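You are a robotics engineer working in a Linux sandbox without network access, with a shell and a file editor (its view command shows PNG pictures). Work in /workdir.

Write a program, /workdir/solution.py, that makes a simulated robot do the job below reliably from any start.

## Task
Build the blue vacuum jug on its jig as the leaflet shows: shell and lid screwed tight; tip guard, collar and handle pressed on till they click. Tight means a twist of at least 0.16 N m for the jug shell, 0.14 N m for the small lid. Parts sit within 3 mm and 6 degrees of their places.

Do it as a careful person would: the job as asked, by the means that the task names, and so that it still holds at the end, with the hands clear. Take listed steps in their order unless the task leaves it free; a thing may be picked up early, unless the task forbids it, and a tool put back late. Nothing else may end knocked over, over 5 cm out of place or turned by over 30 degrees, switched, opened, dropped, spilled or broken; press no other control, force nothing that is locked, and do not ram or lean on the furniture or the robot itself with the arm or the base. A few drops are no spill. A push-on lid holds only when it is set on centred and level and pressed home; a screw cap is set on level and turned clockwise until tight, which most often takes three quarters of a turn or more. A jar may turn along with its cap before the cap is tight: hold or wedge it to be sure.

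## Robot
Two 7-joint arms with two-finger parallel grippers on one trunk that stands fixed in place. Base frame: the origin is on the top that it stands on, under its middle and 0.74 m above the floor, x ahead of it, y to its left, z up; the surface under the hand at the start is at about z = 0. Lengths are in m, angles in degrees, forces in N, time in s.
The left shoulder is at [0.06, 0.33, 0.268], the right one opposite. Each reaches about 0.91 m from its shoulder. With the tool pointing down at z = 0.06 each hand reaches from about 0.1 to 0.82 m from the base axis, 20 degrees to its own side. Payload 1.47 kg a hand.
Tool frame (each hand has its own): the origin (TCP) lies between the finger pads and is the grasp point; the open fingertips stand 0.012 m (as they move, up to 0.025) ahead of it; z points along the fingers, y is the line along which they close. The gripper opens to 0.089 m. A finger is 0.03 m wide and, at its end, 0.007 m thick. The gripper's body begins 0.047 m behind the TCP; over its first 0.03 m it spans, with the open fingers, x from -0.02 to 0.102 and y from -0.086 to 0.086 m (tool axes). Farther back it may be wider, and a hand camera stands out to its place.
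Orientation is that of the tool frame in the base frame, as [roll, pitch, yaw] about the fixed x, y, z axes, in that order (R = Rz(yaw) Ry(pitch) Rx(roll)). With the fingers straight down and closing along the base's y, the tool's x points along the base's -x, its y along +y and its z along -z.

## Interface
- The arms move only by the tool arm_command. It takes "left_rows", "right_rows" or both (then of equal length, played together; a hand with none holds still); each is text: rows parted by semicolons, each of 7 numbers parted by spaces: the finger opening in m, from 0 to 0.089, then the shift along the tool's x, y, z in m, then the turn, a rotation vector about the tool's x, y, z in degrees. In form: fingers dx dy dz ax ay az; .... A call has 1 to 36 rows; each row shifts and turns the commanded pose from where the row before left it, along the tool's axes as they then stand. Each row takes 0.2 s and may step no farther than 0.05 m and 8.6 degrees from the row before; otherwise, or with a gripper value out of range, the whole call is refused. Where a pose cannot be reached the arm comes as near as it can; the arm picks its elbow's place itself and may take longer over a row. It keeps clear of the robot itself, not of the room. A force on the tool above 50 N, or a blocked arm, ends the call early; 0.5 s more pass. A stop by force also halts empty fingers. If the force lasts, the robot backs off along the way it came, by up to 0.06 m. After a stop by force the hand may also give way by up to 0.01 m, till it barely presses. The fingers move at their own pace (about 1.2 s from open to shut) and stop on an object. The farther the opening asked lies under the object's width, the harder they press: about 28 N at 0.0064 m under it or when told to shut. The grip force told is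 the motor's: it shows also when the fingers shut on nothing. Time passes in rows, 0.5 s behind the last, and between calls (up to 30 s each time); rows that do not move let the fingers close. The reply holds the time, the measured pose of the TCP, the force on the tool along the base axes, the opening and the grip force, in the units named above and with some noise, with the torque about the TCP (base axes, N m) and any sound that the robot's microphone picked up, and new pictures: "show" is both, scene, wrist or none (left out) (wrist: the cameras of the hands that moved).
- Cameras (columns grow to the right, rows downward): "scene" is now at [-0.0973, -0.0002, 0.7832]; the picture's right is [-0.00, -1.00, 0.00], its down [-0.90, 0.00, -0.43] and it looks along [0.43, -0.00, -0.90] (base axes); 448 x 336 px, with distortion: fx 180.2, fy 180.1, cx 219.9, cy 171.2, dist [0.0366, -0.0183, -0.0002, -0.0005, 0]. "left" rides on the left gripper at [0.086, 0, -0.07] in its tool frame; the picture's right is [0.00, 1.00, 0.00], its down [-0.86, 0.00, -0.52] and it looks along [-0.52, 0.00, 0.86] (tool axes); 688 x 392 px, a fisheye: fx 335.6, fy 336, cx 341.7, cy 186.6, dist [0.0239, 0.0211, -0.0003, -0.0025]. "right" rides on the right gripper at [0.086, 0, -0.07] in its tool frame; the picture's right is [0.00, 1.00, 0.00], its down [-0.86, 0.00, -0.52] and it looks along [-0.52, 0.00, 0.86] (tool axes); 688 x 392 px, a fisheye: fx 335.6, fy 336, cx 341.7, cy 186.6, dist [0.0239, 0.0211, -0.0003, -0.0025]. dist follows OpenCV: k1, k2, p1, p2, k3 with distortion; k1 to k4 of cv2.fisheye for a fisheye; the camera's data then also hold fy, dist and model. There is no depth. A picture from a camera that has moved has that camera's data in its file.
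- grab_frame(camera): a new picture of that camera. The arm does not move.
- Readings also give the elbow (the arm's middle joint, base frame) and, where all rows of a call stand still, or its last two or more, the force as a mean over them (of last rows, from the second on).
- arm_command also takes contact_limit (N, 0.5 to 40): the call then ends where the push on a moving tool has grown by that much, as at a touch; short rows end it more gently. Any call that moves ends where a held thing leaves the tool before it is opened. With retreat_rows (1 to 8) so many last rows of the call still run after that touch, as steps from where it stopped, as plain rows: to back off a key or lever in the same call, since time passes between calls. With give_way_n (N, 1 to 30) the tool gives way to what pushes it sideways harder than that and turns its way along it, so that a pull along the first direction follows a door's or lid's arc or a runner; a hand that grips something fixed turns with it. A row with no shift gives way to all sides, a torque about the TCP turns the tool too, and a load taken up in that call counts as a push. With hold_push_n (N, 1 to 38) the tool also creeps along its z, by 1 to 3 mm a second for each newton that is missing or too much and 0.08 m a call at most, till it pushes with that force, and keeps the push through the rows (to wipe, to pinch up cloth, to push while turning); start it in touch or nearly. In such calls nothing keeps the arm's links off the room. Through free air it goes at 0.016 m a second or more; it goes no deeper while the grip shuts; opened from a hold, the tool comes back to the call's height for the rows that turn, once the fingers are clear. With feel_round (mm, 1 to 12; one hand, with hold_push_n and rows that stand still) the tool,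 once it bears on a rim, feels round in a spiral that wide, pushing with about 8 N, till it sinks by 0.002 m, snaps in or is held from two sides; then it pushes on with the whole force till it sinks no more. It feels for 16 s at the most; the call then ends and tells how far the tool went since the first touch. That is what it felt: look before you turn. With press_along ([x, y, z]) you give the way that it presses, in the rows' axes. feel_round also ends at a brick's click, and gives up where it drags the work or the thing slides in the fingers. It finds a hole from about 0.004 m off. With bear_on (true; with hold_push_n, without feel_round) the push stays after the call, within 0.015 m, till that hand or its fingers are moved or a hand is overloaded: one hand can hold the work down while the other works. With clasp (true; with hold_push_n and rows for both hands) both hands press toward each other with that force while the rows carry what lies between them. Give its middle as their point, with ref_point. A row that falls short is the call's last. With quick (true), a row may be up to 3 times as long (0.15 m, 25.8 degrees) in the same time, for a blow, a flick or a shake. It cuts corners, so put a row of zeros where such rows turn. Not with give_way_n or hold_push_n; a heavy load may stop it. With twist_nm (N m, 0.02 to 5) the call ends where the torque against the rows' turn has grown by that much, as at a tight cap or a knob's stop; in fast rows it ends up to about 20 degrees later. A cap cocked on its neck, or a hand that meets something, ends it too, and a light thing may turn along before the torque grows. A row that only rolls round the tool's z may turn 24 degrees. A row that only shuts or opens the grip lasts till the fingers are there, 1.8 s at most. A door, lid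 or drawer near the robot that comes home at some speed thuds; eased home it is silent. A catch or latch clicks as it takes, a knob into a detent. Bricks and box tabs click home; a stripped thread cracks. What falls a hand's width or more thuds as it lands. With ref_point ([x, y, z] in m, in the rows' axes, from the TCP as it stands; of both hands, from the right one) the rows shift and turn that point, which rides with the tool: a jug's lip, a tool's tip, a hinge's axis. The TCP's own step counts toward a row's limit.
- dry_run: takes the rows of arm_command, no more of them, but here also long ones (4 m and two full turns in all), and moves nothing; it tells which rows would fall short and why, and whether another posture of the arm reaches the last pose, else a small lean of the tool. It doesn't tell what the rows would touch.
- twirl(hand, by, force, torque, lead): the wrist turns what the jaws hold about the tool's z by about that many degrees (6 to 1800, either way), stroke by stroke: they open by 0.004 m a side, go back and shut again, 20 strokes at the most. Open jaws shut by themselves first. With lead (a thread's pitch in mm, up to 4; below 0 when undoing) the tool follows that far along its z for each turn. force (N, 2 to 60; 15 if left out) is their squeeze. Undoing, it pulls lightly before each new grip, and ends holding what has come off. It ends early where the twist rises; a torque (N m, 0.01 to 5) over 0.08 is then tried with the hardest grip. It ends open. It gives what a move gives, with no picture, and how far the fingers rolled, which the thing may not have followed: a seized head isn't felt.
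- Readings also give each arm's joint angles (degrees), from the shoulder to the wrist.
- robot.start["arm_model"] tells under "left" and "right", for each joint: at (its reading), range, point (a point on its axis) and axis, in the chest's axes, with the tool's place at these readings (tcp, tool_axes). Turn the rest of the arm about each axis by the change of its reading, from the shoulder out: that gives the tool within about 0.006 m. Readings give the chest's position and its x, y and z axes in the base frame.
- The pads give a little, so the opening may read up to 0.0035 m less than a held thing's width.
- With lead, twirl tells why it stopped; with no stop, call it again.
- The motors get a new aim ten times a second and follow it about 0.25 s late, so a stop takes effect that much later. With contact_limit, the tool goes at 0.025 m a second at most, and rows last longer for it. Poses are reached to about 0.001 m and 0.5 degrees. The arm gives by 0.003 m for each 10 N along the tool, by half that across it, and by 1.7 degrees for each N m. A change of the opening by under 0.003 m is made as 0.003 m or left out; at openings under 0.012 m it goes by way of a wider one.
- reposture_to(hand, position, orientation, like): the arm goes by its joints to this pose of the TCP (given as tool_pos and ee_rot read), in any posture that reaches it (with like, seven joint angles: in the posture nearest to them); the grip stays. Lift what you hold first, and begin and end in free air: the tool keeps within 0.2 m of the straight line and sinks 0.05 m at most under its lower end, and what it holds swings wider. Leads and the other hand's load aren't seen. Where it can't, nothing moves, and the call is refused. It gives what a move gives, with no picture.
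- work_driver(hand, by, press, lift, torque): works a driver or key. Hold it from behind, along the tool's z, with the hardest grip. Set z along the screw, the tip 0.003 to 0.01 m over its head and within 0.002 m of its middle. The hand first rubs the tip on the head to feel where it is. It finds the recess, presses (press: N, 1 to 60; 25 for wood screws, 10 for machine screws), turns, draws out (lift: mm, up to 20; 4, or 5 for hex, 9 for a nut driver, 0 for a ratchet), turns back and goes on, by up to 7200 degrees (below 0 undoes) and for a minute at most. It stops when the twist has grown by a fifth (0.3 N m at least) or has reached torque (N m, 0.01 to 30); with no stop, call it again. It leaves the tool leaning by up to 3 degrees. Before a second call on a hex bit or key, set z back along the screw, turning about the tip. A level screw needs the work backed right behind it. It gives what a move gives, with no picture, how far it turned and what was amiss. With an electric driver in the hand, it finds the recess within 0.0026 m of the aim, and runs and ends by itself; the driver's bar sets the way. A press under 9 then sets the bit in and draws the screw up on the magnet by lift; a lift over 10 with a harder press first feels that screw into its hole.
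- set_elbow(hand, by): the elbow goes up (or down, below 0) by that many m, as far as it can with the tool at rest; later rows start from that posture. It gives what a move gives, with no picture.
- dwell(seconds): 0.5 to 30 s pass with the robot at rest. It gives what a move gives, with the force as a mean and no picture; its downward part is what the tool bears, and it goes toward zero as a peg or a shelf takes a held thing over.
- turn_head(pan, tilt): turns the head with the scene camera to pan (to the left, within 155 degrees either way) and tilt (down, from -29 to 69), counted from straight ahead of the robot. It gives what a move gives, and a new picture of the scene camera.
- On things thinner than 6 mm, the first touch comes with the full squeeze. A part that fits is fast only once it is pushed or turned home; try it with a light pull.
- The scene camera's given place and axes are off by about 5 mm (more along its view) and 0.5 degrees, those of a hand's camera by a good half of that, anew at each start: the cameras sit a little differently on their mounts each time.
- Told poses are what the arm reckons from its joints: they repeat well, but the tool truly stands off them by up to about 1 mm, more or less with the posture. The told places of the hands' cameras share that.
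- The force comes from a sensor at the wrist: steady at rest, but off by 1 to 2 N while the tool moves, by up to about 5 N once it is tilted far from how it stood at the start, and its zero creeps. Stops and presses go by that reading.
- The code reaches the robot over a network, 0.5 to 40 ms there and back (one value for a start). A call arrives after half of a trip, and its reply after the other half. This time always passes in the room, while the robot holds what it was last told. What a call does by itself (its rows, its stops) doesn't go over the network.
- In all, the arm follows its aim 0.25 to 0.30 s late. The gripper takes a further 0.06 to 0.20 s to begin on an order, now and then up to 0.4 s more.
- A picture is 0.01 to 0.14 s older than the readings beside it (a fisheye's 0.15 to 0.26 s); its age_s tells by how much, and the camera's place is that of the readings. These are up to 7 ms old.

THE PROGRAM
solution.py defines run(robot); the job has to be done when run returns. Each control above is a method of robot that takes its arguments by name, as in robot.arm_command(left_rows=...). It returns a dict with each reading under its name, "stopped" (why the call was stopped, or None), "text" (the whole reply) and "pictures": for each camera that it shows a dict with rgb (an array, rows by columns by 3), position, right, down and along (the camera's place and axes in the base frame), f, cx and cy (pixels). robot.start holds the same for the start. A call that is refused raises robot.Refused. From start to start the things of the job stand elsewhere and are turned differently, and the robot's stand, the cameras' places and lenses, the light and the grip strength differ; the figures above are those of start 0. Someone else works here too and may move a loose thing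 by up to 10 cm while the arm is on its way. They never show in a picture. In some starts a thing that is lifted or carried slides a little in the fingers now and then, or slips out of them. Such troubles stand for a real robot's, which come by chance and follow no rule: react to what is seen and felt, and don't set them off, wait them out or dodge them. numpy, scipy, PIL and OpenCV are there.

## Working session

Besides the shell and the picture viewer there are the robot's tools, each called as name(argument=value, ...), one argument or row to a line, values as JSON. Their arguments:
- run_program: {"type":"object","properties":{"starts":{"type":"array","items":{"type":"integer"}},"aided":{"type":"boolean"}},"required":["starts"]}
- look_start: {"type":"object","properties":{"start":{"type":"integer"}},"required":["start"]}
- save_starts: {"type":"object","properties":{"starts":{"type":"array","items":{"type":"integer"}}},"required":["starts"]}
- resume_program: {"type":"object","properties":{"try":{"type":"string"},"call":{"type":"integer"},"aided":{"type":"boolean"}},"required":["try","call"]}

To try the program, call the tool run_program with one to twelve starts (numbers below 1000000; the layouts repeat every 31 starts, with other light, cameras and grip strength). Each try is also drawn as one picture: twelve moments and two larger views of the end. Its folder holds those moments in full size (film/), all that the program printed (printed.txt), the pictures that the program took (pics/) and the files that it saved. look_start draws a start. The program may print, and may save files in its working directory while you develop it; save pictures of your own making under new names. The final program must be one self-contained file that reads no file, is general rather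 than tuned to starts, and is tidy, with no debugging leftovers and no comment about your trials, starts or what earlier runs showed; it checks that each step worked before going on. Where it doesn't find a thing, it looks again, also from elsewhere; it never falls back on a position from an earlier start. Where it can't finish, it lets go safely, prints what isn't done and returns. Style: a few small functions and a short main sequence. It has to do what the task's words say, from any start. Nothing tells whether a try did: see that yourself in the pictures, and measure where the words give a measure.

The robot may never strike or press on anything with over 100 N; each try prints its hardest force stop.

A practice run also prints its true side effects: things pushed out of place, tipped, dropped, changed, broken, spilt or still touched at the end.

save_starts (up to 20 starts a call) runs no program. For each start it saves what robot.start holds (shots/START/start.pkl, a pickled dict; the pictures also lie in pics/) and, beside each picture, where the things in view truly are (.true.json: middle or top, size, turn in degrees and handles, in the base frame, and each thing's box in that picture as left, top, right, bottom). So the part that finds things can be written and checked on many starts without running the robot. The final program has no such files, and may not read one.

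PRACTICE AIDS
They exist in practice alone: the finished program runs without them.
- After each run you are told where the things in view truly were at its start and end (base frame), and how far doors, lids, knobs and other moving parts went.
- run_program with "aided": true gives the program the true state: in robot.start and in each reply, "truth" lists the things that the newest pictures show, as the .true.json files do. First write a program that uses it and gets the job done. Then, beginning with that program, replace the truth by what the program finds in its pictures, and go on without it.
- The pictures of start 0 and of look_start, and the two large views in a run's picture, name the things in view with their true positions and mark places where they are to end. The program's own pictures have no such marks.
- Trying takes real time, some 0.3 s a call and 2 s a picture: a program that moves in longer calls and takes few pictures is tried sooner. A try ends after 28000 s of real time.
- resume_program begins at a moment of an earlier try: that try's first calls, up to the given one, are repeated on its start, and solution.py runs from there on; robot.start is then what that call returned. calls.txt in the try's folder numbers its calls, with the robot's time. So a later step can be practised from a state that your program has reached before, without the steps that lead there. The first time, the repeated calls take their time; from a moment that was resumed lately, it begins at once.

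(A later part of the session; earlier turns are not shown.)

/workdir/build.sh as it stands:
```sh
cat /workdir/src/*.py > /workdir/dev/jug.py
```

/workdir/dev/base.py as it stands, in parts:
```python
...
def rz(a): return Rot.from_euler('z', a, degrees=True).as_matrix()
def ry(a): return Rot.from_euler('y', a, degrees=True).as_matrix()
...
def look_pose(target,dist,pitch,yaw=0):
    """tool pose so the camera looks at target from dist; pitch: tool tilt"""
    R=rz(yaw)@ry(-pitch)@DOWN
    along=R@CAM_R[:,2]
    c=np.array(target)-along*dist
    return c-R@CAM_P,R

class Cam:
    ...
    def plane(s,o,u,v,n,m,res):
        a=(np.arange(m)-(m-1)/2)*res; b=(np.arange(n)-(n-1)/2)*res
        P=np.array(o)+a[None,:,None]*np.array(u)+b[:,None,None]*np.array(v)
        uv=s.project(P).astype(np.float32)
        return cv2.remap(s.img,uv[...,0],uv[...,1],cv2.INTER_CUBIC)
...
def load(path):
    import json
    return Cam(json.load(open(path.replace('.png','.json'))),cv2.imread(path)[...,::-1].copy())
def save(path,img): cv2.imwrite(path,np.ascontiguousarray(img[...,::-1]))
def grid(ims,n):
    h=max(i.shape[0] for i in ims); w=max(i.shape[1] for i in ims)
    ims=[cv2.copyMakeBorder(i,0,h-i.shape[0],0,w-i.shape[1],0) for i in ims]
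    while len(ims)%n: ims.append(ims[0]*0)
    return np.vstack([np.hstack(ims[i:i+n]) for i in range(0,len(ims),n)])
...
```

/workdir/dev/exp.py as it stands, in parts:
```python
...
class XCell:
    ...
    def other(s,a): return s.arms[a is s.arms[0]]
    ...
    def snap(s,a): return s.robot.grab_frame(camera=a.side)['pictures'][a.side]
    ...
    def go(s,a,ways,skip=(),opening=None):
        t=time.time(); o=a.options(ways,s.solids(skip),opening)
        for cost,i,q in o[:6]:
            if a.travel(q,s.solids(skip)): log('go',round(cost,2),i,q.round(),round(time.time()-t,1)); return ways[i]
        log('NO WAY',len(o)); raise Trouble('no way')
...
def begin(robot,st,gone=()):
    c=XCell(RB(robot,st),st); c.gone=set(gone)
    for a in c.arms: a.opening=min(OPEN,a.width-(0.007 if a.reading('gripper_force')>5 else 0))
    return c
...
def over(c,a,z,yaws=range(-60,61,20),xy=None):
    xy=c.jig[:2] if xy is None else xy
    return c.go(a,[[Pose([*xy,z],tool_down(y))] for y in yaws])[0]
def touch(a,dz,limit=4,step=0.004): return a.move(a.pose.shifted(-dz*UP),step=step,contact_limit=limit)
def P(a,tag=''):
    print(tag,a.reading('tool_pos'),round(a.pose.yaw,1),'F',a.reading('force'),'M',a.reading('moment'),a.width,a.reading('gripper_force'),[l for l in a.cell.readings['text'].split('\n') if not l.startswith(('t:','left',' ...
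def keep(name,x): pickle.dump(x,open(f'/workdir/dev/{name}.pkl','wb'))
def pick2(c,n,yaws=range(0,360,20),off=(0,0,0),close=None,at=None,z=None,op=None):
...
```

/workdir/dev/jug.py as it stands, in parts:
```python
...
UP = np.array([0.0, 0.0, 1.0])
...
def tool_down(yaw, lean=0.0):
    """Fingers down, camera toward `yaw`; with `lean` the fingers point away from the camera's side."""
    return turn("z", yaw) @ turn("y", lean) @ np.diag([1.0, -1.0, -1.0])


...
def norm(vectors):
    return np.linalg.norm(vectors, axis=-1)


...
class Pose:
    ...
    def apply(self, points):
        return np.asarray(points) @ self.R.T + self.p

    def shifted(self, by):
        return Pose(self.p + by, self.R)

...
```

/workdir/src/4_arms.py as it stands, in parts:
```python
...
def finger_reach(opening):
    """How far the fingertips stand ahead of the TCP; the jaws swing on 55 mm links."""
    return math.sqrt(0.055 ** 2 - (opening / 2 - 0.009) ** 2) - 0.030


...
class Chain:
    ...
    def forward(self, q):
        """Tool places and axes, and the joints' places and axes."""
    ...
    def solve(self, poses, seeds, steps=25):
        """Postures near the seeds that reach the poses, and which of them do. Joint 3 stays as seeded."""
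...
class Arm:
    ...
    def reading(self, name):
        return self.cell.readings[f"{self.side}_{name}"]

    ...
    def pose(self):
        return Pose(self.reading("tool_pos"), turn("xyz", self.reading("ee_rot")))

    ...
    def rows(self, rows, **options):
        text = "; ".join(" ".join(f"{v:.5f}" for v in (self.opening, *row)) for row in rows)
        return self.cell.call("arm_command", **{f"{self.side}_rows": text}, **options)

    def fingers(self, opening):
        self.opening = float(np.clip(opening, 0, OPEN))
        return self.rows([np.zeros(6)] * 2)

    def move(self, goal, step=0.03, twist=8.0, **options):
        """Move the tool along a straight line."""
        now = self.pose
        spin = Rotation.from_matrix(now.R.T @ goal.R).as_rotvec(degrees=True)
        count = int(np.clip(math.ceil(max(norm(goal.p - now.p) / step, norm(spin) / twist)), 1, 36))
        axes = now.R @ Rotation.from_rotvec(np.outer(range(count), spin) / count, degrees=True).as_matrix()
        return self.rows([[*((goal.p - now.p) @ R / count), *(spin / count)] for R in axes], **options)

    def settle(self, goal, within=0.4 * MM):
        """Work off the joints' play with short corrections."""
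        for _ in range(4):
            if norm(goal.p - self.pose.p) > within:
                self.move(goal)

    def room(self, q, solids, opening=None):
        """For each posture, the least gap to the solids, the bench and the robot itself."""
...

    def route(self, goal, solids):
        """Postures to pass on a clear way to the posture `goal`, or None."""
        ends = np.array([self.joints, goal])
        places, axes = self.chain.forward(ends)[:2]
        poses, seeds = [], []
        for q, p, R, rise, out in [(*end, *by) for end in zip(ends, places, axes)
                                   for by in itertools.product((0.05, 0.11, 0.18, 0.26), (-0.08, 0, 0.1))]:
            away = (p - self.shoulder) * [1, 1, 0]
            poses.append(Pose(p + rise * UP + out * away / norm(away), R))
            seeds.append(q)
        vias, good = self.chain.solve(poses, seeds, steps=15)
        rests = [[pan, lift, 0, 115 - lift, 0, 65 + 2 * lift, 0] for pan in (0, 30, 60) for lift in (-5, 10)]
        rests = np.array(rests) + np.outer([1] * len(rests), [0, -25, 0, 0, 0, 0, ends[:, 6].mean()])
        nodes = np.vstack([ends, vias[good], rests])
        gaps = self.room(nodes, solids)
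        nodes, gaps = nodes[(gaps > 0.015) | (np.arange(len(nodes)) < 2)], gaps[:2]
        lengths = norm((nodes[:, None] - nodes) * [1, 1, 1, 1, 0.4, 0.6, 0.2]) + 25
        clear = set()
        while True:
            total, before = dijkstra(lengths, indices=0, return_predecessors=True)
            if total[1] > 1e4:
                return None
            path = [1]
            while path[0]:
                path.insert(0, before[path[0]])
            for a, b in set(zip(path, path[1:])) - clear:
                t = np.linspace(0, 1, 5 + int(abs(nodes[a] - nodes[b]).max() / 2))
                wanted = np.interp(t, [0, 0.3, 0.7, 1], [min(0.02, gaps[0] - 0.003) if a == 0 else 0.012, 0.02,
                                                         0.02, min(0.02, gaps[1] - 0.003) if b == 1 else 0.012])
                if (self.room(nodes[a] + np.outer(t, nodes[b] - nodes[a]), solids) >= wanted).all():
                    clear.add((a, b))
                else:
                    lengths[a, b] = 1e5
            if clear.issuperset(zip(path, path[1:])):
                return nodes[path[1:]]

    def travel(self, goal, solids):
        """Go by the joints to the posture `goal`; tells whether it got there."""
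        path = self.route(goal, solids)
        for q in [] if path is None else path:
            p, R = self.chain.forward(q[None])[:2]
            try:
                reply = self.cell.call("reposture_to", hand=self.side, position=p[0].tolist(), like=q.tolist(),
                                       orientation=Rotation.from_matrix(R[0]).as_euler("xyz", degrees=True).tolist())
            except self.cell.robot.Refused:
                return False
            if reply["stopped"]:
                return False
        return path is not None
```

```bash
cd /workdir; python3 - <<'E'
s=open('src/4_arms.py').read()
a=s.index('    def route('); b=s.index('    def travel(')
s=s[:a]+'''    def route(self, goal, solids):
        """Postures to pass on a clear way to the posture `goal`, or None."""
        ends = np.array([self.joints, goal])
        shifts = [(x, y, z) for z in (0.05, 0.12, 0.22)
                  for x, y in ((0, 0), (0.07, 0), (-0.07, 0), (0, 0.07), (0, -0.07))]
        poses = [Pose(p + by, R) for p, R in zip(*self.chain.forward(ends)[:2]) for by in shifts]
        vias, good = self.chain.solve(poses, np.repeat(ends, len(shifts), 0), steps=15)
        rests = [[pan, lift - 25, 0, 115 - lift, 0, 65 + 2 * lift, ends[:, 6].mean()]
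                 for pan in (0, 30, 60) for lift in (-5, 10)]
        nodes = np.vstack([ends, vias[good], rests])
        gaps = self.room(nodes, solids)
        usable = (gaps > 0.015) | (np.arange(len(nodes)) < 2)
        nodes, gaps = nodes[usable], np.minimum(0.02, gaps[usable] - 0.003)
        lengths = norm((nodes[:, None] - nodes) * [1, 1, 1, 1, 0.4, 0.6, 0.2]) + 25
        clear = set()
        while True:
            total, before = dijkstra(lengths, indices=0, return_predecessors=True)
            if total[1] > 1e4:
                return None
            path = [1]
            while path[0]:
                path.insert(0, before[path[0]])
            for a, b in set(zip(path, path[1:])) - clear:
                t = np.linspace(0, 1, 5 + int(abs(nodes[a] - nodes[b]).max() / 2))
                along = np.clip(np.minimum(t, 1 - t) * lengths[a, b] / 60 - 0.3, 0, 1)
                wanted = along * 0.02 + (1 - along) * np.where(t < 0.5, gaps[a], gaps[b])
                if (self.room(nodes[a] + np.outer(t, nodes[b] - nodes[a]), solids) >= wanted).all():
                    clear.add((a, b))
                else:
                    lengths[a, b] = 1e5
            if clear.issuperset(zip(path, path[1:])):
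                return nodes[path[1:]]

'''+s[b:]
open('src/4_arms.py','w').write(s)
E
sh build.sh
cat > solution.py <<'E'
import sys; sys.path.insert(0,'/workdir/dev')
from exp import *
def run(robot):
    c=begin(robot,4,['small base cap','tip guard','rubber cushion']); a=c.left; out={}; a.opening=0.033
    hz=0.0274
    w=over(c,a,0.10); a.move(w.shifted(-0.04*UP)); a.settle(Pose([*c.jig[:2],hz+0.036],w.R)); P(a)
    touch(a,0.025); P(a,'touch')
    a.rows([[0]*6]*5,hold_push_n=5); P(a)
    a.fingers(0.048); a.move(a.pose.shifted(0.04*UP)); out['cushion']=(c.snap(a),a.pose)
    a,held=pick2(c,'glass liner'); P(a,'held %s %s'%(held.p,held.yaw))
    w=over(c,a,0.22); a.settle(Pose([*c.jig[:2],held.p[2]+0.045],w.R)); P(a)
    touch(a,0.03,3); P(a,'touch')
    a.rows([[0]*6]*5,hold_push_n=4); P(a)
    a.fingers(0.06); a.move(a.pose.shifted(0.04*UP)); out['liner']=(c.snap(a),a.pose)
    keep('asm2',out)
E
```

```text
(no output)
```

resume_program(
  try="017_start4",
  call=75,
)

```text
start 4: the program ran to its end; ended at 132 s after 34 calls; force stops 0; side effects: none; picture: runs/018_start4/film.png
truly, at the start (base frame, m): small base cap middle [0.131, 0.078, 0.01], turned 16.0 degrees; rubber cushion middle [0.587, 0.367, 0.006], turned -42.0 degrees; glass liner middle [0.281, 0.297, 0.068], turned -161.0 degrees; neck gasket middle [0.33, 0.384, 0.006], turned -86.0 degrees; trim ring middle [0.346, -0.421, 0.002], turned -159.0 degrees; short strainer middle [0.351, -0.102, 0.021], turned 91.0 degrees; tip guard middle [0.162, 0.239, 0.006], turned 0.0 degrees; jug shell middle [0.363, 0.152, 0.068], turned -79.0 degrees; spout collar middle [0.384, 0.001, 0.018], turned 55.0 degrees; jug handle middle [0.415, -0.251, 0.064], turned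 90.0 degrees; small lid middle [0.26, -0.114, 0.016], turned -123.0 degrees; leaflet middle [0.551, 0.098, 0.133], turned -91.0 degrees
truly, at the end (base frame, m): small base cap middle [0.28, 0.01, 0.022], turned 30.0 degrees; rubber cushion middle [0.28, 0.011, 0.034], turned -146.0 degrees; glass liner middle [0.159, 0.208, 0.034], turned 163.0 degrees; neck gasket middle [0.33, 0.384, 0.006], turned -86.0 degrees; trim ring middle [0.346, -0.421, 0.002], turned -159.0 degrees; short strainer middle [0.351, -0.102, 0.021], turned 91.0 degrees; tip guard middle [0.28, 0.01, 0.028], turned -41.0 degrees; jug shell middle [0.411, 0.144, 0.068], turned -73.0 degrees; spout collar middle [0.384, 0.001, 0.018], turned 55.0 degrees; jug handle middle [0.415, -0.251, 0.064], turned 90.0 degrees; small lid middle [0.26, -0.114, 0.016], turned -123.0 degrees; leaflet middle [0.551, 0.098, 0.133], turned -91.0 degrees
 [0.2798, 0.01, 0.0639] -60.1 F [-0.2, 0.1, -0.2] M [-0.02, -0.03, 0.0] 0.0348 4.6 
touch [0.2797, 0.0097, 0.0599] -60.1 F [-0.1, 0.0, -0.3] M [-0.01, 0.0, -0.01] 0.0348 4.2 ["stopped in row 3 (left hand): the force on the tool changed by as much as was asked; the commanded pose now lies on the row's line, as far along as the tool got"]
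 [0.2798, 0.0102, 0.0545] -60.1 F [0.9, 0.2, 0.9] M [0.04, -0.06, -0.01] 0.0356 8.8 
held [0.2813 0.2972 0.146 ] 0.0 [0.2808, 0.2975, 0.2159] 0.0 F [0.1, 0.0, -1.7] M [-0.01, 0.02, -0.01] 0.038 27.2 
 [0.2807, 0.0104, 0.1909] -39.9 F [-0.2, -0.1, -0.2] M [0.01, -0.03, 0.0] 0.0308 0.1 
touch [0.2805, 0.01, 0.1609] -39.9 F [0.1, -0.2, -0.1] M [0.03, 0.02, -0.01] 0.0308 0.1 
 [0.2804, 0.01, 0.1518] -39.9 F [-0.2, -0.2, -0.2] M [0.02, -0.01, 0.0] 0.0308 0.0
```

```bash
cd /workdir; cat >> dev/exp.py <<'E'
def zoom(pic,m,half,n=400):
    pic=pic[0] if isinstance(pic,tuple) else pic
    c=base.Cam(pic); m=np.array(m,float); d=m-c.p; d/=norm(d); u=np.cross(d,[0,0,1]); u=u/norm(u) if norm(u)>0.2 else c.R[:,0]; w=np.cross(d,u)
    return c.plane(m,u,w,n,n,2*half/n)
def got(name): return pickle.load(open(f'/workdir/dev/{name}.pkl','rb'))
def show(ims,n=3,gain=1): base.save('/workdir/m1.png',(255*(base.grid(ims,n)/255.)**(1/gain)).astype(np.uint8))
def carry(a,r,depth):
    a.load=np.array([(0,0,z,r) for z in np.linspace(min(depth-r*0.6,r*0.3),depth-r*0.6,3)])
E
cat > /tmp/v.py <<'E'
import sys; sys.path.insert(0,'/workdir/dev')
from exp import *
D=got('asm2'); show([zoom(D['cushion'],[0.28,0.01,0.028],0.05),zoom(D['liner'],[0.28,0.01,0.028],0.05)],2,1.6)
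E
python3 /tmp/v.py
```

```text
(no output)
```

View /workdir/m1.png

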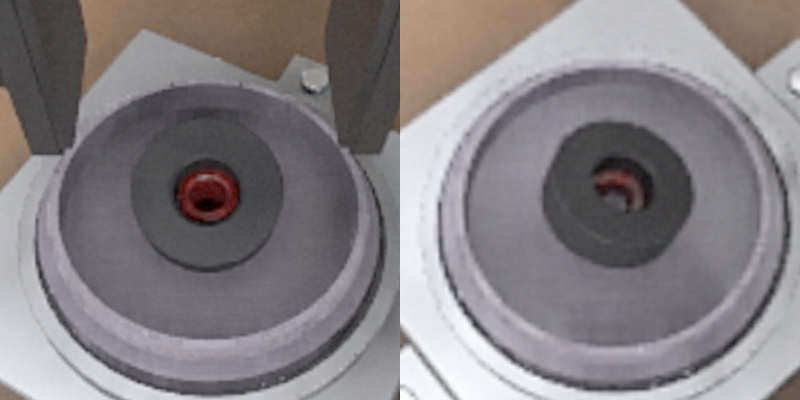

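```bash
cd /workdir; tail -n 36 runs/018_start4/calls.txt | head -n 16 | tr '\n' ';'; head -n 14 runs/018_start4/log.txt | cut -c1-150
```

```text
74 93.6 s arm_command;75 94.8 s arm_command;76 96.0 s reposture_to;77 97.5 s reposture_to;78 99.3 s reposture_to;79 100.2 s arm_command;80 101.0 s arm_command;81 101.7 s arm_command;82 102.4 s arm_command;83 103.2 s arm_command;84 104.3 s arm_command;85 106.4 s arm_command;86 107.9 s arm_command;87 108.8 s arm_command;88 108.8 s grab_frame;89 110.3 s arm_command;reposture_to {} l 96.0 [0.5866, 0.4363, 0.1477] [-180.0, 0.1, 39.9] F [0.2, 0.0, -0.3] M [0.01, 0.03, 0.0] w 0.0348 4.7 
reposture_to {} l 97.5 [0.4747, 0.3295, 0.4034] [178.3, -5.0, 20.6] F [-0.8, -0.4, -0.4] M [0.06, -0.08, 0.01] w 0.0348 4.7 
reposture_to {} l 99.3 [0.2803, 0.0096, 0.1001] [-179.8, -0.1, -60.1] F [-0.1, -0.1, -0.4] M [0.01, 0.0, 0.0] w 0.0348 4.5 
go 0.02 0 [ 55.  -3.   0. 144.   0.  39.  -5.] 5.2
arm_command {} l 100.2 [0.28, 0.0098, 0.0601] [179.7, 0.1, -60.1] F [-0.8, -0.1, 1.4] M [-0.02, -0.08, 0.0] w 0.0348 4.7 
arm_command {} l 101.0 [0.2796, 0.0099, 0.0629] [-179.9, -0.2, -59.5] F [-0.2, -0.3, -0.2] M [0.05, -0.02, 0.0] w 0.0348 4.5 
arm_command {} l 101.7 [0.2798, 0.0098, 0.064] [-179.9, -0.2, -60.1] F [0.0, 0.0, -0.4] M [0.0, 0.0, -0.01] w 0.0348 4.4 
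arm_command {} l 102.4 [0.281, 0.0108, 0.063] [179.9, 0.5, -60.1] F [-0.5, -0.2, -0.2] M [0.03, -0.07, 0.0] w 0.0348 4.9 
arm_command {} l 103.2 [0.2798, 0.01, 0.0639] [-179.9, -0.2, -60.1] F [-0.2, 0.1, -0.2] M [-0.02, -0.03, 0.0] w 0.0348 4.6 
arm_command {'contact_limit': 4} l 104.3 [0.2797, 0.0097, 0.0599] [-179.9, -0.1, -60.1] F [-0.1, 0.0, -0.3] M [-0.01, 0.0, -0.01] w 0.0348 4.2 ["stopp
arm_command {'hold_push_n': 5} l 106.4 [0.2798, 0.0102, 0.0545] [179.8, -0.1, -60.1] F [0.9, 0.2, 0.9] M [0.04, -0.06, -0.01] w 0.0356 8.8 
arm_command {} l 107.9 [0.2799, 0.0102, 0.0536] [179.8, -0.1, -60.1] F [0.0, 0.1, -0.2] M [-0.01, 0.0, 0.0] w 0.048 0.1 
arm_command {} l 108.8 [0.2794, 0.0097, 0.0941] [179.8, -0.2, -60.0] F [-0.1, -0.1, -0.4] M [0.02, -0.01, -0.01] w 0.048 0.0 
arm_command {} l 110.3 [0.2793, 0.0096, 0.0939] [179.8, -0.2, -60.0] F [-0.1, 0.0, -0.4] M [0.0, -0.01, -0.01] w 0.06 0.1 
```

```bash
cd /workdir; cat > solution.py <<'E'
import sys; sys.path.insert(0,'/workdir/dev')
from exp import *
def run(robot):
    c=begin(robot,4,['small base cap','tip guard','rubber cushion']); a=c.left; out={}; a.opening=0.033
    for k in range(7):
        a.rows([[0,0,0.001,0,0,0]]*2+[[0]*6]*2); P(a)
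        if a.reading('force')[2]>8: break
    a.fingers(0.048); a.move(a.pose.shifted(0.04*UP)); out['cushion']=(c.snap(a),a.pose)
    a,held=pick2(c,'glass liner'); P(a,'held %s %s'%(held.p,held.yaw)); carry(a,0.037,held.p[2])
    w=over(c,a,0.22); a.move(Pose([*c.jig[:2],held.p[2]+0.045],w.R)); a.settle(Pose([*c.jig[:2],held.p[2]+0.043],w.R)); P(a)
    touch(a,0.03,3); P(a,'touch')
    for k in range(7):
        a.rows([[0,0,0.001,0,0,0]]*1+[[0]*6]*2); P(a)
        if a.reading('force')[2]>5: break
    a.fingers(0.06); a.move(a.pose.shifted(0.04*UP)); out['liner']=(c.snap(a),a.pose)
    keep('asm2',out)
E
```

```text
(no output)
```

resume_program(
  try="018_start4",
  call=85,
)

```text
start 4: the program ran to its end; ended at 140 s after 29 calls; force stops 0; side effects: none; picture: runs/019_start4/film.png
truly, at the start (base frame, m): small base cap middle [0.131, 0.078, 0.01], turned 16.0 degrees; rubber cushion middle [0.587, 0.367, 0.006], turned -42.0 degrees; glass liner middle [0.281, 0.297, 0.068], turned -161.0 degrees; neck gasket middle [0.33, 0.384, 0.006], turned -86.0 degrees; trim ring middle [0.346, -0.421, 0.002], turned -159.0 degrees; short strainer middle [0.351, -0.102, 0.021], turned 91.0 degrees; tip guard middle [0.162, 0.239, 0.006], turned 0.0 degrees; jug shell middle [0.363, 0.152, 0.068], turned -79.0 degrees; spout collar middle [0.384, 0.001, 0.018], turned 55.0 degrees; jug handle middle [0.415, -0.251, 0.064], turned 90.0 degrees; small lid middle [0.26, -0.114, 0.016], turned -123.0 degrees; leaflet middle [0.551, 0.098, 0.133], turned -91.0 degrees
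truly, at the end (base frame, m): small base cap middle [0.28, 0.01, 0.022], turned 28.0 degrees; rubber cushion middle [0.28, 0.01, 0.028], turned -138.0 degrees; glass liner middle [0.279, 0.011, 0.094], turned 139.0 degrees; neck gasket middle [0.33, 0.384, 0.006], turned -86.0 degrees; trim ring middle [0.346, -0.421, 0.002], turned -159.0 degrees; short strainer middle [0.351, -0.102, 0.021], turned 91.0 degrees; jug shell middle [0.363, 0.152, 0.068], turned -79.0 degrees; spout collar middle [0.384, 0.001, 0.018], turned 55.0 degrees; jug handle middle [0.415, -0.251, 0.064], turned 90.0 degrees; small lid middle [0.26, -0.114, 0.016], turned -123.0 degrees; leaflet middle [0.551, 0.098, 0.133], turned -91.0 degrees
 [0.2797, 0.0102, 0.0593] -59.9 F [-0.1, 3.6, 9.3] M [0.09, 0.08, -0.02] 0.034 2.0 
held [0.281  0.2966 0.1467] 0.0 [0.2802, 0.2967, 0.2166] 0.0 F [-0.1, 0.0, -1.6] M [-0.01, -0.01, -0.01] 0.038 27.4 
 [0.2797, 0.0105, 0.1898] -60.0 F [-0.1, -0.3, -1.2] M [0.04, -0.01, -0.01] 0.038 27.2 
touch [0.28, 0.0101, 0.1729] -60.0 F [0.2, 0.1, 0.0] M [-0.05, 0.02, -0.01] 0.038 27.2 ["stopped in row 6 (left hand): the force on the tool changed by as much as was asked; the commanded pose now lies on the row's line, as far along as the tool got"]
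 [0.2801, 0.0099, 0.1728] -60.0 F [-0.2, 0.7, 2.2] M [-0.05, 0.02, 0.0] 0.038 27.1 
 [0.2803, 0.0098, 0.1728] -60.0 F [-0.7, 0.9, 4.1] M [0.06, 0.04, 0.0] 0.038 27.8 
 [0.2803, 0.0097, 0.1728] -60.0 F [-0.5, 0.9, 4.1] M [0.03, 0.06, 0.0] 0.038 27.2 
 [0.2809, 0.0096, 0.1728] -60.0 F [-1.6, 1.2, 7.5] M [0.04, 0.11, 0.0] 0.038 28.0
```

```bash
cd /workdir; cat > solution.py <<'E'
import sys; sys.path.insert(0,'/workdir/dev')
from exp import *
def run(robot):
    c=begin(robot,4,['small base cap','tip guard','rubber cushion']); a=c.left; out={}
    c.T['glass liner'].update(centre=[0.28,0.01,0.094],foot_top_z=[0,0.162])
    a,held=pick2(c,'neck gasket',close=0.034); P(a,'held %s %s'%(held.p,held.yaw)); carry(a,0.022,held.p[2]); out['hand']=(c.snap(a),a.pose)
    b=c.other(a)
    pp,R=base.look_pose([0.28,0.01,0.16],0.16,59,90)
    c.go(b,[[Pose(pp-[0,0.08,-0.04],base.rz(90)@base.ry(-30)@base.DOWN)]]); b.move(Pose(pp,R))
    xy=[0.2785,0.0115]
    w=over(c,a,0.25,xy=xy); a.move(Pose([*xy,held.p[2]+0.175],w.R)); a.settle(Pose([*xy,held.p[2]+0.168],w.R)); P(a); out['over']=(c.snap(a),a.pose); out['over2']=c.snap(b)
    for k in range(6):
        a.rows([[0,0,0.002,0,0,0]]*1+[[0]*6]*2); P(a)
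        if a.reading('force')[2]>1.5: break
    out['down']=c.snap(b)
    a.fingers(0.055); out['open']=c.snap(b); a.move(a.pose.shifted(0.04*UP)); out['up']=(c.snap(a),a.pose)
    keep('asm3',out)
E
tail -n 1 runs/019_start4/calls.txt
```

```text
114 140.4 s grab_frame
```

resume_program(
  try="019_start4",
  call=114,
)

```text
start 4: the program ran to its end; ended at 168 s after 27 calls; force stops 0; side effects: none; picture: runs/020_start4/film.png
truly, at the start (base frame, m): small base cap middle [0.131, 0.078, 0.01], turned 16.0 degrees; rubber cushion middle [0.587, 0.367, 0.006], turned -42.0 degrees; glass liner middle [0.281, 0.297, 0.068], turned -161.0 degrees; neck gasket middle [0.33, 0.384, 0.006], turned -86.0 degrees; trim ring middle [0.346, -0.421, 0.002], turned -159.0 degrees; short strainer middle [0.351, -0.102, 0.021], turned 91.0 degrees; tip guard middle [0.162, 0.239, 0.006], turned 0.0 degrees; jug shell middle [0.363, 0.152, 0.068], turned -79.0 degrees; spout collar middle [0.384, 0.001, 0.018], turned 55.0 degrees; jug handle middle [0.415, -0.251, 0.064], turned 90.0 degrees; small lid middle [0.26, -0.114, 0.016], turned -123.0 degrees; leaflet middle [0.551, 0.098, 0.133], turned -91.0 degrees
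truly, at the end (base frame, m): small base cap middle [0.28, 0.01, 0.022], turned 28.0 degrees; rubber cushion middle [0.28, 0.01, 0.028], turned -138.0 degrees; glass liner middle [0.279, 0.011, 0.094], turned 139.0 degrees; neck gasket middle [0.335, 0.386, 0.006], turned -84.0 degrees; short strainer middle [0.351, -0.102, 0.021], turned 91.0 degrees; jug shell middle [0.363, 0.152, 0.068], turned -79.0 degrees; spout collar middle [0.384, 0.001, 0.018], turned 55.0 degrees; small lid middle [0.26, -0.114, 0.016], turned -123.0 degrees; leaflet middle [0.551, 0.098, 0.133], turned -91.0 degrees
held [0.3298 0.3836 0.0265] 19.999999999999996 [0.33, 0.3834, 0.0965] 20.0 F [-0.2, -0.3, -0.6] M [0.04, -0.02, 0.0] 0.0348 0.0 
 [0.2786, 0.0112, 0.1947] -40.0 F [2.3, 1.7, 1.6] M [-0.01, 0.06, 0.02] 0.0344 0.1 
 [0.2783, 0.0111, 0.1923] -39.9 F [2.0, 1.8, 1.6] M [0.0, 0.03, 0.03] 0.0344 0.2
```

```bash
cd /workdir; cat > /tmp/v.py <<'E'
import sys; sys.path.insert(0,'/workdir/dev')
from exp import *
D=got('asm3'); m=[0.28,0.01,0.162]; show([zoom(got('asm2')['liner'],m,0.04)]+[zoom(D[k],m,0.04) for k in('over','over2','down','open','up')],3,1.3)
E
python3 /tmp/v.py
```

```text
(no output)
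```

View /workdir/m1.png

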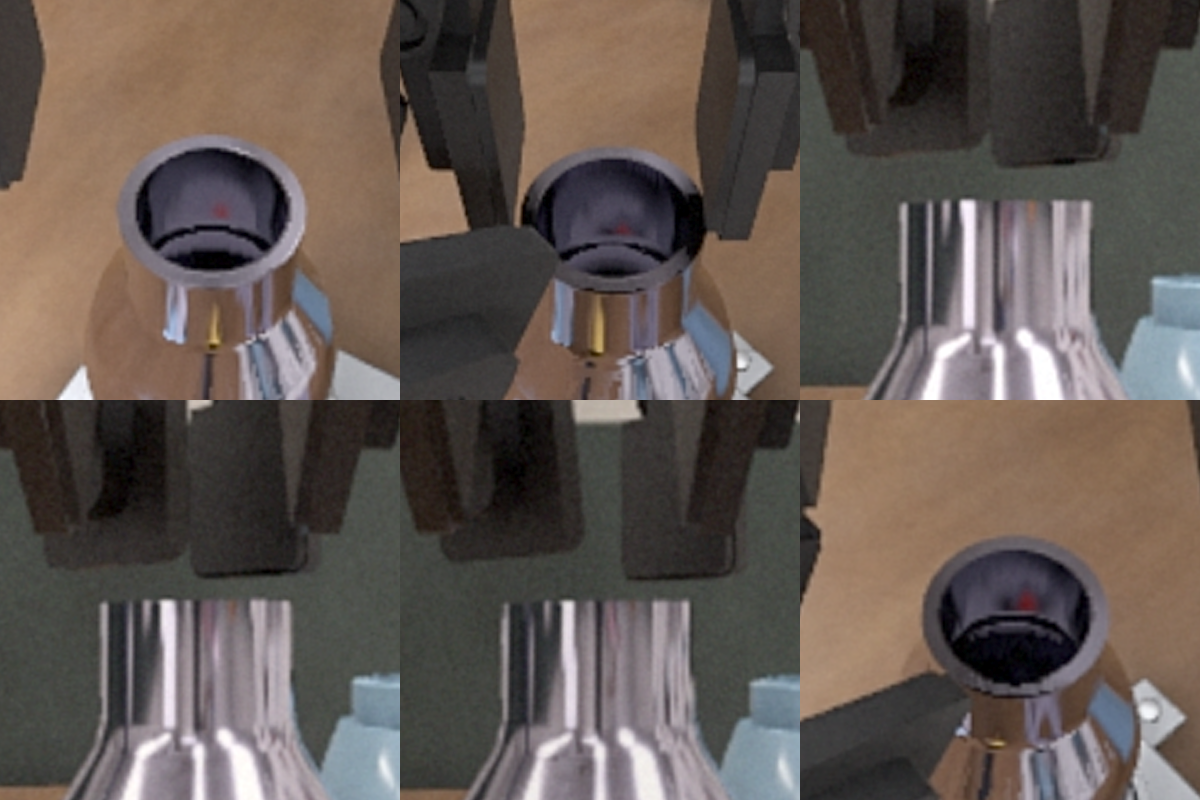

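```bash
cd /workdir; grep -n "w 0.0[234]" runs/011_start53/log.txt | head -n 6 | cut -c1-170;  head -n 12 runs/020_start4/log.txt | cut -c1-170; cat > /tmp/v.py <<'E'
import sys; sys.path.insert(0,'/workdir/dev')
from exp import *
D=got('show22b'); n='neck gasket'; ims=[]
for k in [(n,'hand'),(n,'side',0),(n,'side',70),(n,'under')]:
    pic,pose,held=D[k][:3]; ims.append(zoom(pic,pose.apply([0,0,held.p[2]-0.006]),0.035))
pic,pose=got('asm3')['hand']; ims.append(zoom(pic,[0.33,0.384,0.006],0.045))
v=got('close26')[n][1]; ims.append(zoom(v,[0.28,0.372,0.006],0.035))
show(ims,3,1.2)
E
python3 /tmp/v.py
```

```text
13:arm_command {} l 16.5 [0.5117, 0.1838, 0.026] [-179.9, -0.2, -100.0] F [0.0, -0.3, 0.4] M [0.04, 0.0, 0.0] w 0.0408 1.2 
14:arm_command {} l 18.2 [0.5117, 0.1838, 0.0259] [-179.9, -0.2, -100.0] F [0.0, -0.2, 0.5] M [0.04, 0.0, 0.0] w 0.0364 0.9 
15:arm_command {} l 19.6 [0.5117, 0.1838, 0.0259] [-179.9, -0.2, -100.0] F [0.0, -0.3, 0.3] M [0.05, 0.01, 0.0] w 0.0329 1.4 
16:arm_command {} l 20.8 [0.5116, 0.1837, 0.0261] [-179.9, -0.2, -100.0] F [-0.1, -0.2, 0.9] M [0.04, 0.03, 0.0] w 0.0271 1.8 
17:arm_command {} l 22.4 [0.512, 0.1836, 0.1569] [179.9, 0.2, -100.0] F [0.1, -0.6, 0.0] M [0.08, -0.01, 0.0] w 0.0271 2.2 
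18:reposture_to {} l 25.9 [0.3295, -0.0402, 0.3305] [180.0, -0.1, -0.1] F [-0.1, 0.2, 0.2] M [-0.01, -0.02, 0.0] w 0.0271 2.0 
arm_command {} l 141.4 [0.2801, 0.0101, 0.2088] [179.7, -0.2, -60.0] F [0.1, -0.2, -0.3] M [0.02, 0.02, -0.01] w 0.0604 0.1 
reposture_to {} l 143.4 [0.3298, 0.3147, 0.2074] [179.8, 0.0, 20.1] F [0.0, -0.2, -0.4] M [0.02, 0.0, -0.01] w 0.0604 0.0 
reposture_to {} l 144.6 [0.33, 0.3842, 0.0871] [179.8, 0.2, 20.0] F [0.4, -0.1, -0.5] M [0.02, 0.07, -0.01] w 0.0604 0.1 
go 1.89 1 [-11. -24.   0. 166.   0.  38.   9.] 2.1
arm_command {} l 145.6 [0.33, 0.3834, 0.0314] [-179.8, -0.2, 20.0] F [-0.3, -0.3, -0.5] M [0.04, -0.04, 0.0] w 0.0604 0.2 
arm_command {} l 146.3 [0.3298, 0.3845, 0.027] [-179.8, -0.2, 20.0] F [-0.3, 0.1, -0.4] M [-0.01, -0.03, 0.0] w 0.0604 0.1 
arm_command {} l 147.0 [0.3303, 0.3836, 0.0279] [179.8, -0.1, 19.9] F [-0.2, -0.2, -0.2] M [0.02, -0.03, -0.01] w 0.0604 0.0 
arm_command {} l 147.7 [0.3304, 0.3848, 0.0279] [179.9, 0.4, 20.0] F [0.0, -0.1, -0.2] M [0.01, 0.0, -0.01] w 0.0604 0.1 
arm_command {} l 148.5 [0.3298, 0.3836, 0.0265] [-179.7, -0.2, 20.0] F [-0.1, -0.4, -0.6] M [0.06, 0.01, 0.0] w 0.0604 0.2 
arm_command {} l 150.2 [0.3298, 0.3836, 0.0265] [-179.8, -0.2, 20.0] F [-0.1, -0.5, -0.6] M [0.08, 0.0, 0.0] w 0.0328 1.1 
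arm_command {} l 151.8 [0.33, 0.3834, 0.0965] [-179.6, 0.0, 20.0] F [-0.2, -0.3, -0.6] M [0.04, -0.02, 0.0] w 0.0348 0.0 
reposture_to {} r 154.7 [0.2805, -0.1257, 0.2377] [-179.8, 30.0, -90.1] F [-0.4, -0.1, 0.1] M [0.0, -0.03, -0.06] w 0.0296 0.0 
```

View /workdir/m1.png

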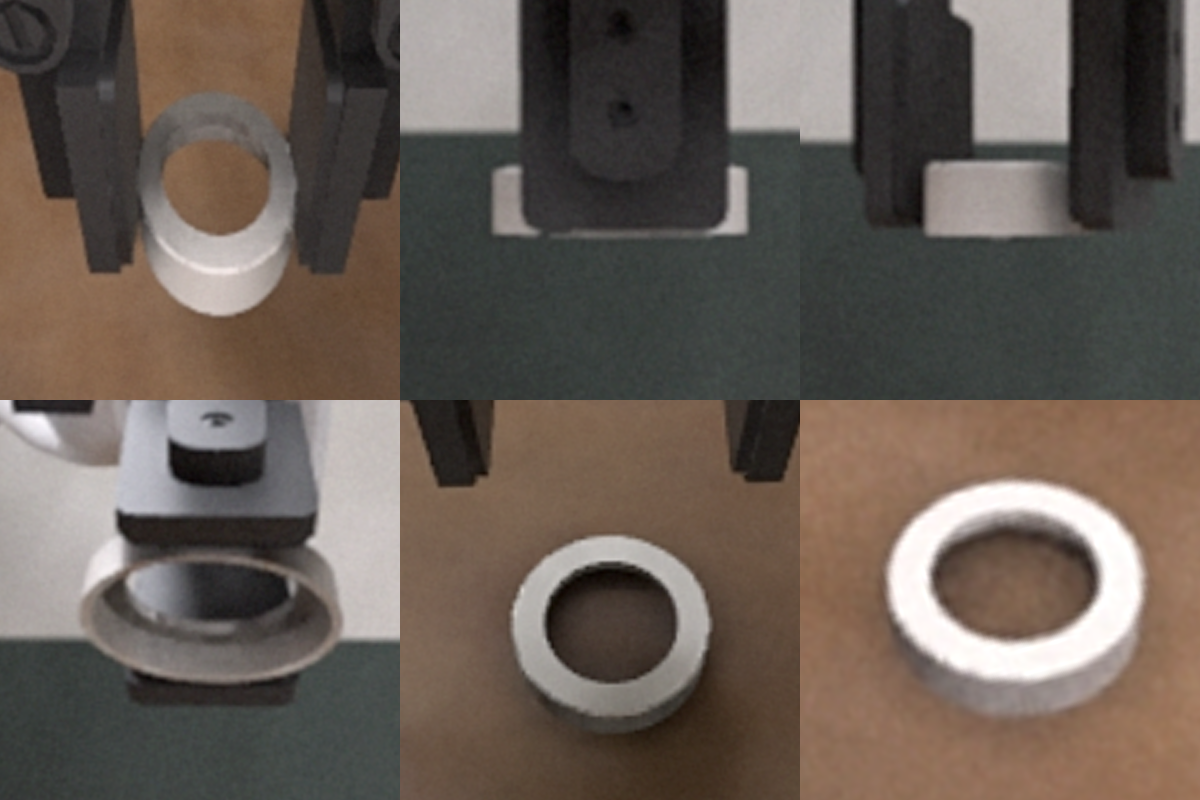

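```bash
cd /workdir; cat > solution.py <<'E'
import sys; sys.path.insert(0,'/workdir/dev')
from exp import *
def where(c,a,n):
    r=c.robot.grab_frame(camera=a.side)
    return [t['centre'] for t in r['truth'] if t['name']==n][0]
def run(robot):
    c=begin(robot,4,['small base cap','tip guard','rubber cushion']); a=c.left; out={}; n='neck gasket'
    c.T['glass liner'].update(centre=[0.28,0.01,0.094],foot_top_z=[0,0.162]); p=[0.33,0.384]
    a.fingers(0.06); c.go(a,[[Pose([*p,0.07],tool_down(20))]],[n])
    for seq in ((0.040,),(0.05,0.041),(0.05,0.038),(0.05,0.036),(0.05,0.033),(0.030,),(0.026,)):
        g=Pose([*p[:2],0.003+finger_reach(seq[-1])],tool_down(20)); a.move(g.shifted(0.004*UP)); a.settle(g,0.0008); o=[]
        for s in seq: a.fingers(s); o.append((a.width,a.reading('gripper_force')))
        a.move(a.pose.shifted(0.002*UP)); o.append((a.width,a.reading('gripper_force')))
        a.move(a.pose.shifted(0.015*UP)); o.append((a.width,a.reading('gripper_force')))
        print(seq,o,where(c,a,n))
        a.move(g.shifted(0.001*UP)); a.fingers(0.06); a.move(g.shifted(0.02*UP)); p=where(c,a,n)
E
```

```text
(no output)
```

resume_program(
  try="019_start4",
  call=114,
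  aided=true,
)

```text
start 4: the program ran to its end; ended at 206 s after 80 calls; force stops 3, the hardest at 50 N; side effects: none; picture: runs/021_start4/film.png
truly, at the start (base frame, m): small base cap middle [0.131, 0.078, 0.01], turned 16.0 degrees; rubber cushion middle [0.587, 0.367, 0.006], turned -42.0 degrees; glass liner middle [0.281, 0.297, 0.068], turned -161.0 degrees; neck gasket middle [0.33, 0.384, 0.006], turned -86.0 degrees; trim ring middle [0.346, -0.421, 0.002], turned -159.0 degrees; short strainer middle [0.351, -0.102, 0.021], turned 91.0 degrees; tip guard middle [0.162, 0.239, 0.006], turned 0.0 degrees; jug shell middle [0.363, 0.152, 0.068], turned -79.0 degrees; spout collar middle [0.384, 0.001, 0.018], turned 55.0 degrees; jug handle middle [0.415, -0.251, 0.064], turned 90.0 degrees; small lid middle [0.26, -0.114, 0.016], turned -123.0 degrees; leaflet middle [0.551, 0.098, 0.133], turned -91.0 degrees
truly, at the end (base frame, m): small base cap middle [0.28, 0.01, 0.022], turned 28.0 degrees; rubber cushion middle [0.28, 0.01, 0.028], turned -138.0 degrees; glass liner middle [0.279, 0.011, 0.094], turned 139.0 degrees; neck gasket middle [0.33, 0.382, 0.006], turned -82.0 degrees; trim ring middle [0.346, -0.421, 0.002], turned -159.0 degrees; short strainer middle [0.351, -0.102, 0.021], turned 91.0 degrees; jug shell middle [0.363, 0.152, 0.068], turned -79.0 degrees; spout collar middle [0.384, 0.001, 0.018], turned 55.0 degrees; jug handle middle [0.415, -0.251, 0.064], turned 90.0 degrees; small lid middle [0.26, -0.114, 0.016], turned -123.0 degrees; leaflet middle [0.551, 0.098, 0.133], turned -91.0 degrees
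(0.04,) [(0.0392, 1.9), (0.0388, 1.7), (0.0384, 0.0)] [0.33, 0.384, 0.006]
(0.05, 0.041) [(0.0496, 0.1), (0.0413, 0.9), (0.0413, 0.7), (0.0408, 0.0)] [0.332, 0.384, 0.006]
(0.05, 0.038) [(0.05, 0.0), (0.0384, 1.3), (0.0384, 1.6), (0.038, 0.1)] [0.331, 0.382, 0.007]
(0.05, 0.036) [(0.05, 0.1), (0.0369, 0.5), (0.0364, 1.5), (0.036, 0.1)] [0.33, 0.382, 0.006]
(0.05, 0.033) [(0.05, 0.1), (0.0335, 1.0), (0.0335, 1.4), (0.0328, 0.1)] [0.33, 0.382, 0.006]
(0.03,) [(0.0308, 1.7), (0.0312, 0.6), (0.0388, 14.5)] [0.331, 0.381, 0.02]
(0.026,) [(0.0268, 1.6), (0.0268, 1.7), (0.0268, 2.3)] [0.33, 0.383, 0.022]
```

```bash
cd /workdir; grep -n "" runs/021_start4/log.txt | sed -e 's/arm_command {} l//' -e 's/ M \[[^]]*\]//' | cut -c1-175 | sed -n '5,16p;52,75p'
```

```text
5: 145.6 [0.3296, 0.3839, 0.0313] [-179.6, 0.2, 20.0] F [-0.4, -0.3, -0.2] w 0.0604 0.1 
6: 146.3 [0.3308, 0.3839, 0.0272] [179.7, -0.2, 20.0] F [0.1, -0.2, -0.2] w 0.0604 0.1 
7: 147.3 [0.3301, 0.384, 0.0271] [-179.9, 0.0, 20.1] F [0.0, 0.2, -0.1] w 0.0604 0.0 
8: 148.9 [0.3298, 0.3839, 0.0269] [-179.9, 0.0, 20.1] F [0.1, -0.3, -0.3] w 0.0392 1.9 
9: 149.6 [0.3301, 0.3841, 0.0289] [-179.9, 0.0, 20.1] F [0.2, -0.1, -0.4] w 0.0388 1.7 
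10: 150.3 [0.3297, 0.3837, 0.0436] [-179.9, 0.0, 20.1] F [0.2, -0.2, -0.3] w 0.0384 0.0 
11: 151.1 [0.3301, 0.3842, 0.0337] [-179.7, 0.1, 20.2] F [-8.6, -1.7, 19.2] w 0.0404 5.0 
12: 152.8 [0.3303, 0.3844, 0.0335] [-179.7, 0.1, 20.1] F [-0.4, -0.3, 0.0] w 0.0596 0.0 
13: 153.5 [0.3296, 0.3839, 0.0416] [179.7, -0.3, 19.6] F [0.1, 0.1, -0.5] w 0.0596 0.1 
14: 154.3 [0.3303, 0.3839, 0.03] [179.9, 0.3, 20.1] F [0.0, -0.2, -0.2] w 0.0596 0.1 
15: 155.0 [0.3297, 0.3838, 0.0273] [-180.0, -0.2, 20.2] F [0.1, -0.3, -0.4] w 0.0596 0.0 
16: 156.1 [0.3298, 0.3838, 0.0273] [-180.0, -0.2, 20.2] F [0.3, -0.5, -0.5] w 0.0496 0.1 
52: 190.5 [0.3299, 0.3823, 0.0316] [-180.0, 0.1, 19.7] F [0.0, -0.4, -0.3] w 0.06 0.1 
53: 191.2 [0.33, 0.3819, 0.0276] [-180.0, 0.1, 20.2] F [0.1, -0.3, 0.0] w 0.06 0.0 
54: 192.8 [0.33, 0.382, 0.0276] [-180.0, 0.1, 20.2] F [0.2, -0.2, -0.3] w 0.0308 1.7 
55: 193.5 [0.3299, 0.3818, 0.0294] [-180.0, 0.1, 20.2] F [0.2, -0.1, -0.3] w 0.0312 0.6 
56: 194.2 [0.3299, 0.3816, 0.0443] [-180.0, 0.0, 20.2] F [0.3, -0.4, -0.3] w 0.0388 14.5 
57: 195.2 [0.3306, 0.3815, 0.0357] [-180.0, 0.1, 20.2] F [0.3, -0.5, 0.4] w 0.03 0.0 ['stopped in row 1 (left hand): the held thing left the tool; the commanded pose is now th
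58: 196.7 [0.3306, 0.3815, 0.0357] [-180.0, 0.1, 20.2] F [0.6, -0.3, -0.4] w 0.06 0.0 
59: 197.4 [0.3293, 0.3821, 0.0471] [-180.0, 0.0, 20.2] F [0.2, -0.1, -0.3] w 0.06 0.0 
60: 198.1 [0.3299, 0.3834, 0.0318] [180.0, 0.1, 19.7] F [0.3, -0.2, 0.2] w 0.06 0.1 
61: 198.9 [0.33, 0.3823, 0.0279] [180.0, 0.1, 20.2] F [-0.2, -0.3, -0.2] w 0.06 0.1 
62: 201.4 [0.3302, 0.3823, 0.0281] [180.0, 0.1, 20.2] F [-0.5, -0.3, 2.9] w 0.0268 1.6 
63: 202.1 [0.3298, 0.3834, 0.029] [180.0, 0.1, 20.2] F [0.0, 0.0, -0.1] w 0.0268 1.7 
64: 202.8 [0.33, 0.3833, 0.044] [180.0, 0.0, 20.1] F [0.1, -0.3, -0.3] w 0.0268 2.3 
65: 203.6 [0.3301, 0.3823, 0.0294] [180.0, 0.1, 20.2] F [0.2, -0.2, -0.2] w 0.0268 2.2 
66: 205.1 [0.33, 0.3822, 0.0294] [180.0, 0.1, 20.2] F [0.3, 0.0, -0.3] w 0.0596 0.0 
67: 206.0 [0.3302, 0.3837, 0.0478] [180.0, 0.0, 19.7] F [0.1, -0.2, -0.4] w 0.0596 0.0 
```

```bash
cd /workdir; cat >> dev/exp.py <<'E'
def where(c,a,n,k='centre'):
    r=c.robot.grab_frame(camera=a.side); c.pic=r['pictures'][a.side]
    return ([t[k] if k else (t['centre'],t['tilt'],t['yaw']) for t in r['truth'] if t['name']==n]+[None])[0]
E
cat > solution.py <<'E'
import sys; sys.path.insert(0,'/workdir/dev')
from exp import *
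def run(robot):
    c=begin(robot,4,['small base cap','tip guard','rubber cushion']); a=c.left; out={}; n='neck gasket'
    c.T['glass liner'].update(centre=[0.28,0.01,0.094],foot_top_z=[0,0.162]); p=[0.33,0.384]
    a.fingers(0.06); c.go(a,[[Pose([*p,0.07],tool_down(20))]],[n])
    for seq in ((0.022,),(0.016,),(0.0,)):
        g=Pose([*p[:2],0.003+finger_reach(0.02)],tool_down(20)); a.move(g.shifted(0.004*UP)); a.settle(g,0.0008); o=[]
        for s in seq: a.fingers(s); o.append((a.width,a.reading('gripper_force')))
        a.move(a.pose.shifted(0.017*UP)); o.append((a.width,a.reading('gripper_force')))
        for k in range(2): a.move(a.pose.shifted([0,0.03-0.06*k,0])); o.append((a.width,a.reading('gripper_force')))
        print(seq,o,where(c,a,n,0)); out[seq]=(c.pic,a.pose)
        a.move(g.shifted(0.001*UP),contact_limit=5); a.fingers(0.06); a.move(g.shifted(0.02*UP)); p=where(c,a,n); print(p)
    for lean in (20,35):
        R=tool_down(-20,lean); low=-np.sign(R[2,0])*R[:,0]; flat=low*[1,1,0]/norm(low[:2])
        corner=np.array([*p[:2],0.005])+0.0175*R[:,1]+flat*(0.005 if lean==20 else 0.0025)
        g=Pose(corner-0.015*low-finger_reach(0.01)*R[:,2],R)
        a.fingers(0.021); a.move(g.shifted(0.03*UP)); a.move(g.shifted(0.012*UP)); a.settle(g.shifted(0.009*UP),0.0008); a.move(g,contact_limit=4); P(a,g.p)
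        a.fingers(0.003); P(a); a.move(g.shifted(0.02*UP)); P(a); print(where(c,a,n,0)); out[lean]=(c.pic,a.pose)
        a.move(g.shifted(0.0005*UP),contact_limit=4); a.fingers(0.021); a.move(g.shifted(0.03*UP)); p=where(c,a,n); print(p)
    keep('asm3',out)
E
```

```text
(no output)
```

resume_program(
  try="019_start4",
  call=114,
  aided=true,
)

```text
start 4: the program ran to its end; ended at 199 s after 65 calls; force stops 0; side effects: none; picture: runs/022_start4/film.png
truly, at the start (base frame, m): small base cap middle [0.131, 0.078, 0.01], turned 16.0 degrees; rubber cushion middle [0.587, 0.367, 0.006], turned -42.0 degrees; glass liner middle [0.281, 0.297, 0.068], turned -161.0 degrees; neck gasket middle [0.33, 0.384, 0.006], turned -86.0 degrees; trim ring middle [0.346, -0.421, 0.002], turned -159.0 degrees; short strainer middle [0.351, -0.102, 0.021], turned 91.0 degrees; tip guard middle [0.162, 0.239, 0.006], turned 0.0 degrees; jug shell middle [0.363, 0.152, 0.068], turned -79.0 degrees; spout collar middle [0.384, 0.001, 0.018], turned 55.0 degrees; jug handle middle [0.415, -0.251, 0.064], turned 90.0 degrees; small lid middle [0.26, -0.114, 0.016], turned -123.0 degrees; leaflet middle [0.551, 0.098, 0.133], turned -91.0 degrees
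truly, at the end (base frame, m): small base cap middle [0.28, 0.01, 0.022], turned 28.0 degrees; rubber cushion middle [0.28, 0.01, 0.028], turned -138.0 degrees; glass liner middle [0.279, 0.011, 0.094], turned 139.0 degrees; neck gasket middle [0.335, 0.383, 0.006], turned -91.0 degrees; trim ring middle [0.346, -0.421, 0.002], turned -159.0 degrees; short strainer middle [0.351, -0.102, 0.021], turned 91.0 degrees; jug shell middle [0.363, 0.152, 0.068], turned -79.0 degrees; spout collar middle [0.384, 0.001, 0.018], turned 55.0 degrees; jug handle middle [0.415, -0.251, 0.064], turned 90.0 degrees; small lid middle [0.26, -0.114, 0.016], turned -123.0 degrees; leaflet middle [0.551, 0.098, 0.133], turned -91.0 degrees
(0.022,) [(0.0224, 5.9), (0.0224, 6.3), (0.0224, 5.8), (0.0224, 5.7)] ([0.33, 0.383, 0.023], 0, -84.0)
[0.331, 0.384, 0.006]
(0.016,) [(0.0204, 15.7), (0.0204, 15.8), (0.0204, 16.1), (0.0204, 15.7)] ([0.33, 0.384, 0.022], 0, -82.0)
[0.331, 0.383, 0.006]
(0.0,) [(0.02, 28.2), (0.02, 27.6), (0.02, 27.5), (0.02, 28.5)] ([0.331, 0.382, 0.022], 0, -81.0)
[0.332, 0.383, 0.006]
[0.3255 0.3668 0.0335] [0.3251, 0.3667, 0.0335] -19.9 F [0.3, 0.1, 0.1] M [0.0, 0.04, 0.0] 0.0216 0.1 
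 [0.3252, 0.3666, 0.034] -20.0 F [0.2, 0.0, 0.4] M [0.0, 0.06, 0.0] 0.008 21.8 
 [0.3256, 0.3664, 0.0533] -20.1 F [0.6, -0.2, -0.2] M [0.04, 0.11, -0.01] 0.008 21.4 
([0.333, 0.383, 0.025], 1, -84.0)
[0.333, 0.384, 0.006]
[0.3312 0.366  0.034 ] [0.3311, 0.3662, 0.0344] -20.2 F [0.3, 0.3, 0.3] M [-0.03, 0.01, 0.03] 0.0208 0.1 
 [0.3314, 0.3662, 0.0345] -20.2 F [0.2, 0.5, 3.6] M [-0.06, 0.06, 0.05] 0.0068 24.2 
 [0.3307, 0.3663, 0.0535] -19.9 F [0.1, 0.3, -0.1] M [-0.03, 0.01, 0.03] 0.0068 24.5 
([0.334, 0.384, 0.026], 3, -89.0)
[0.335, 0.383, 0.006]
```

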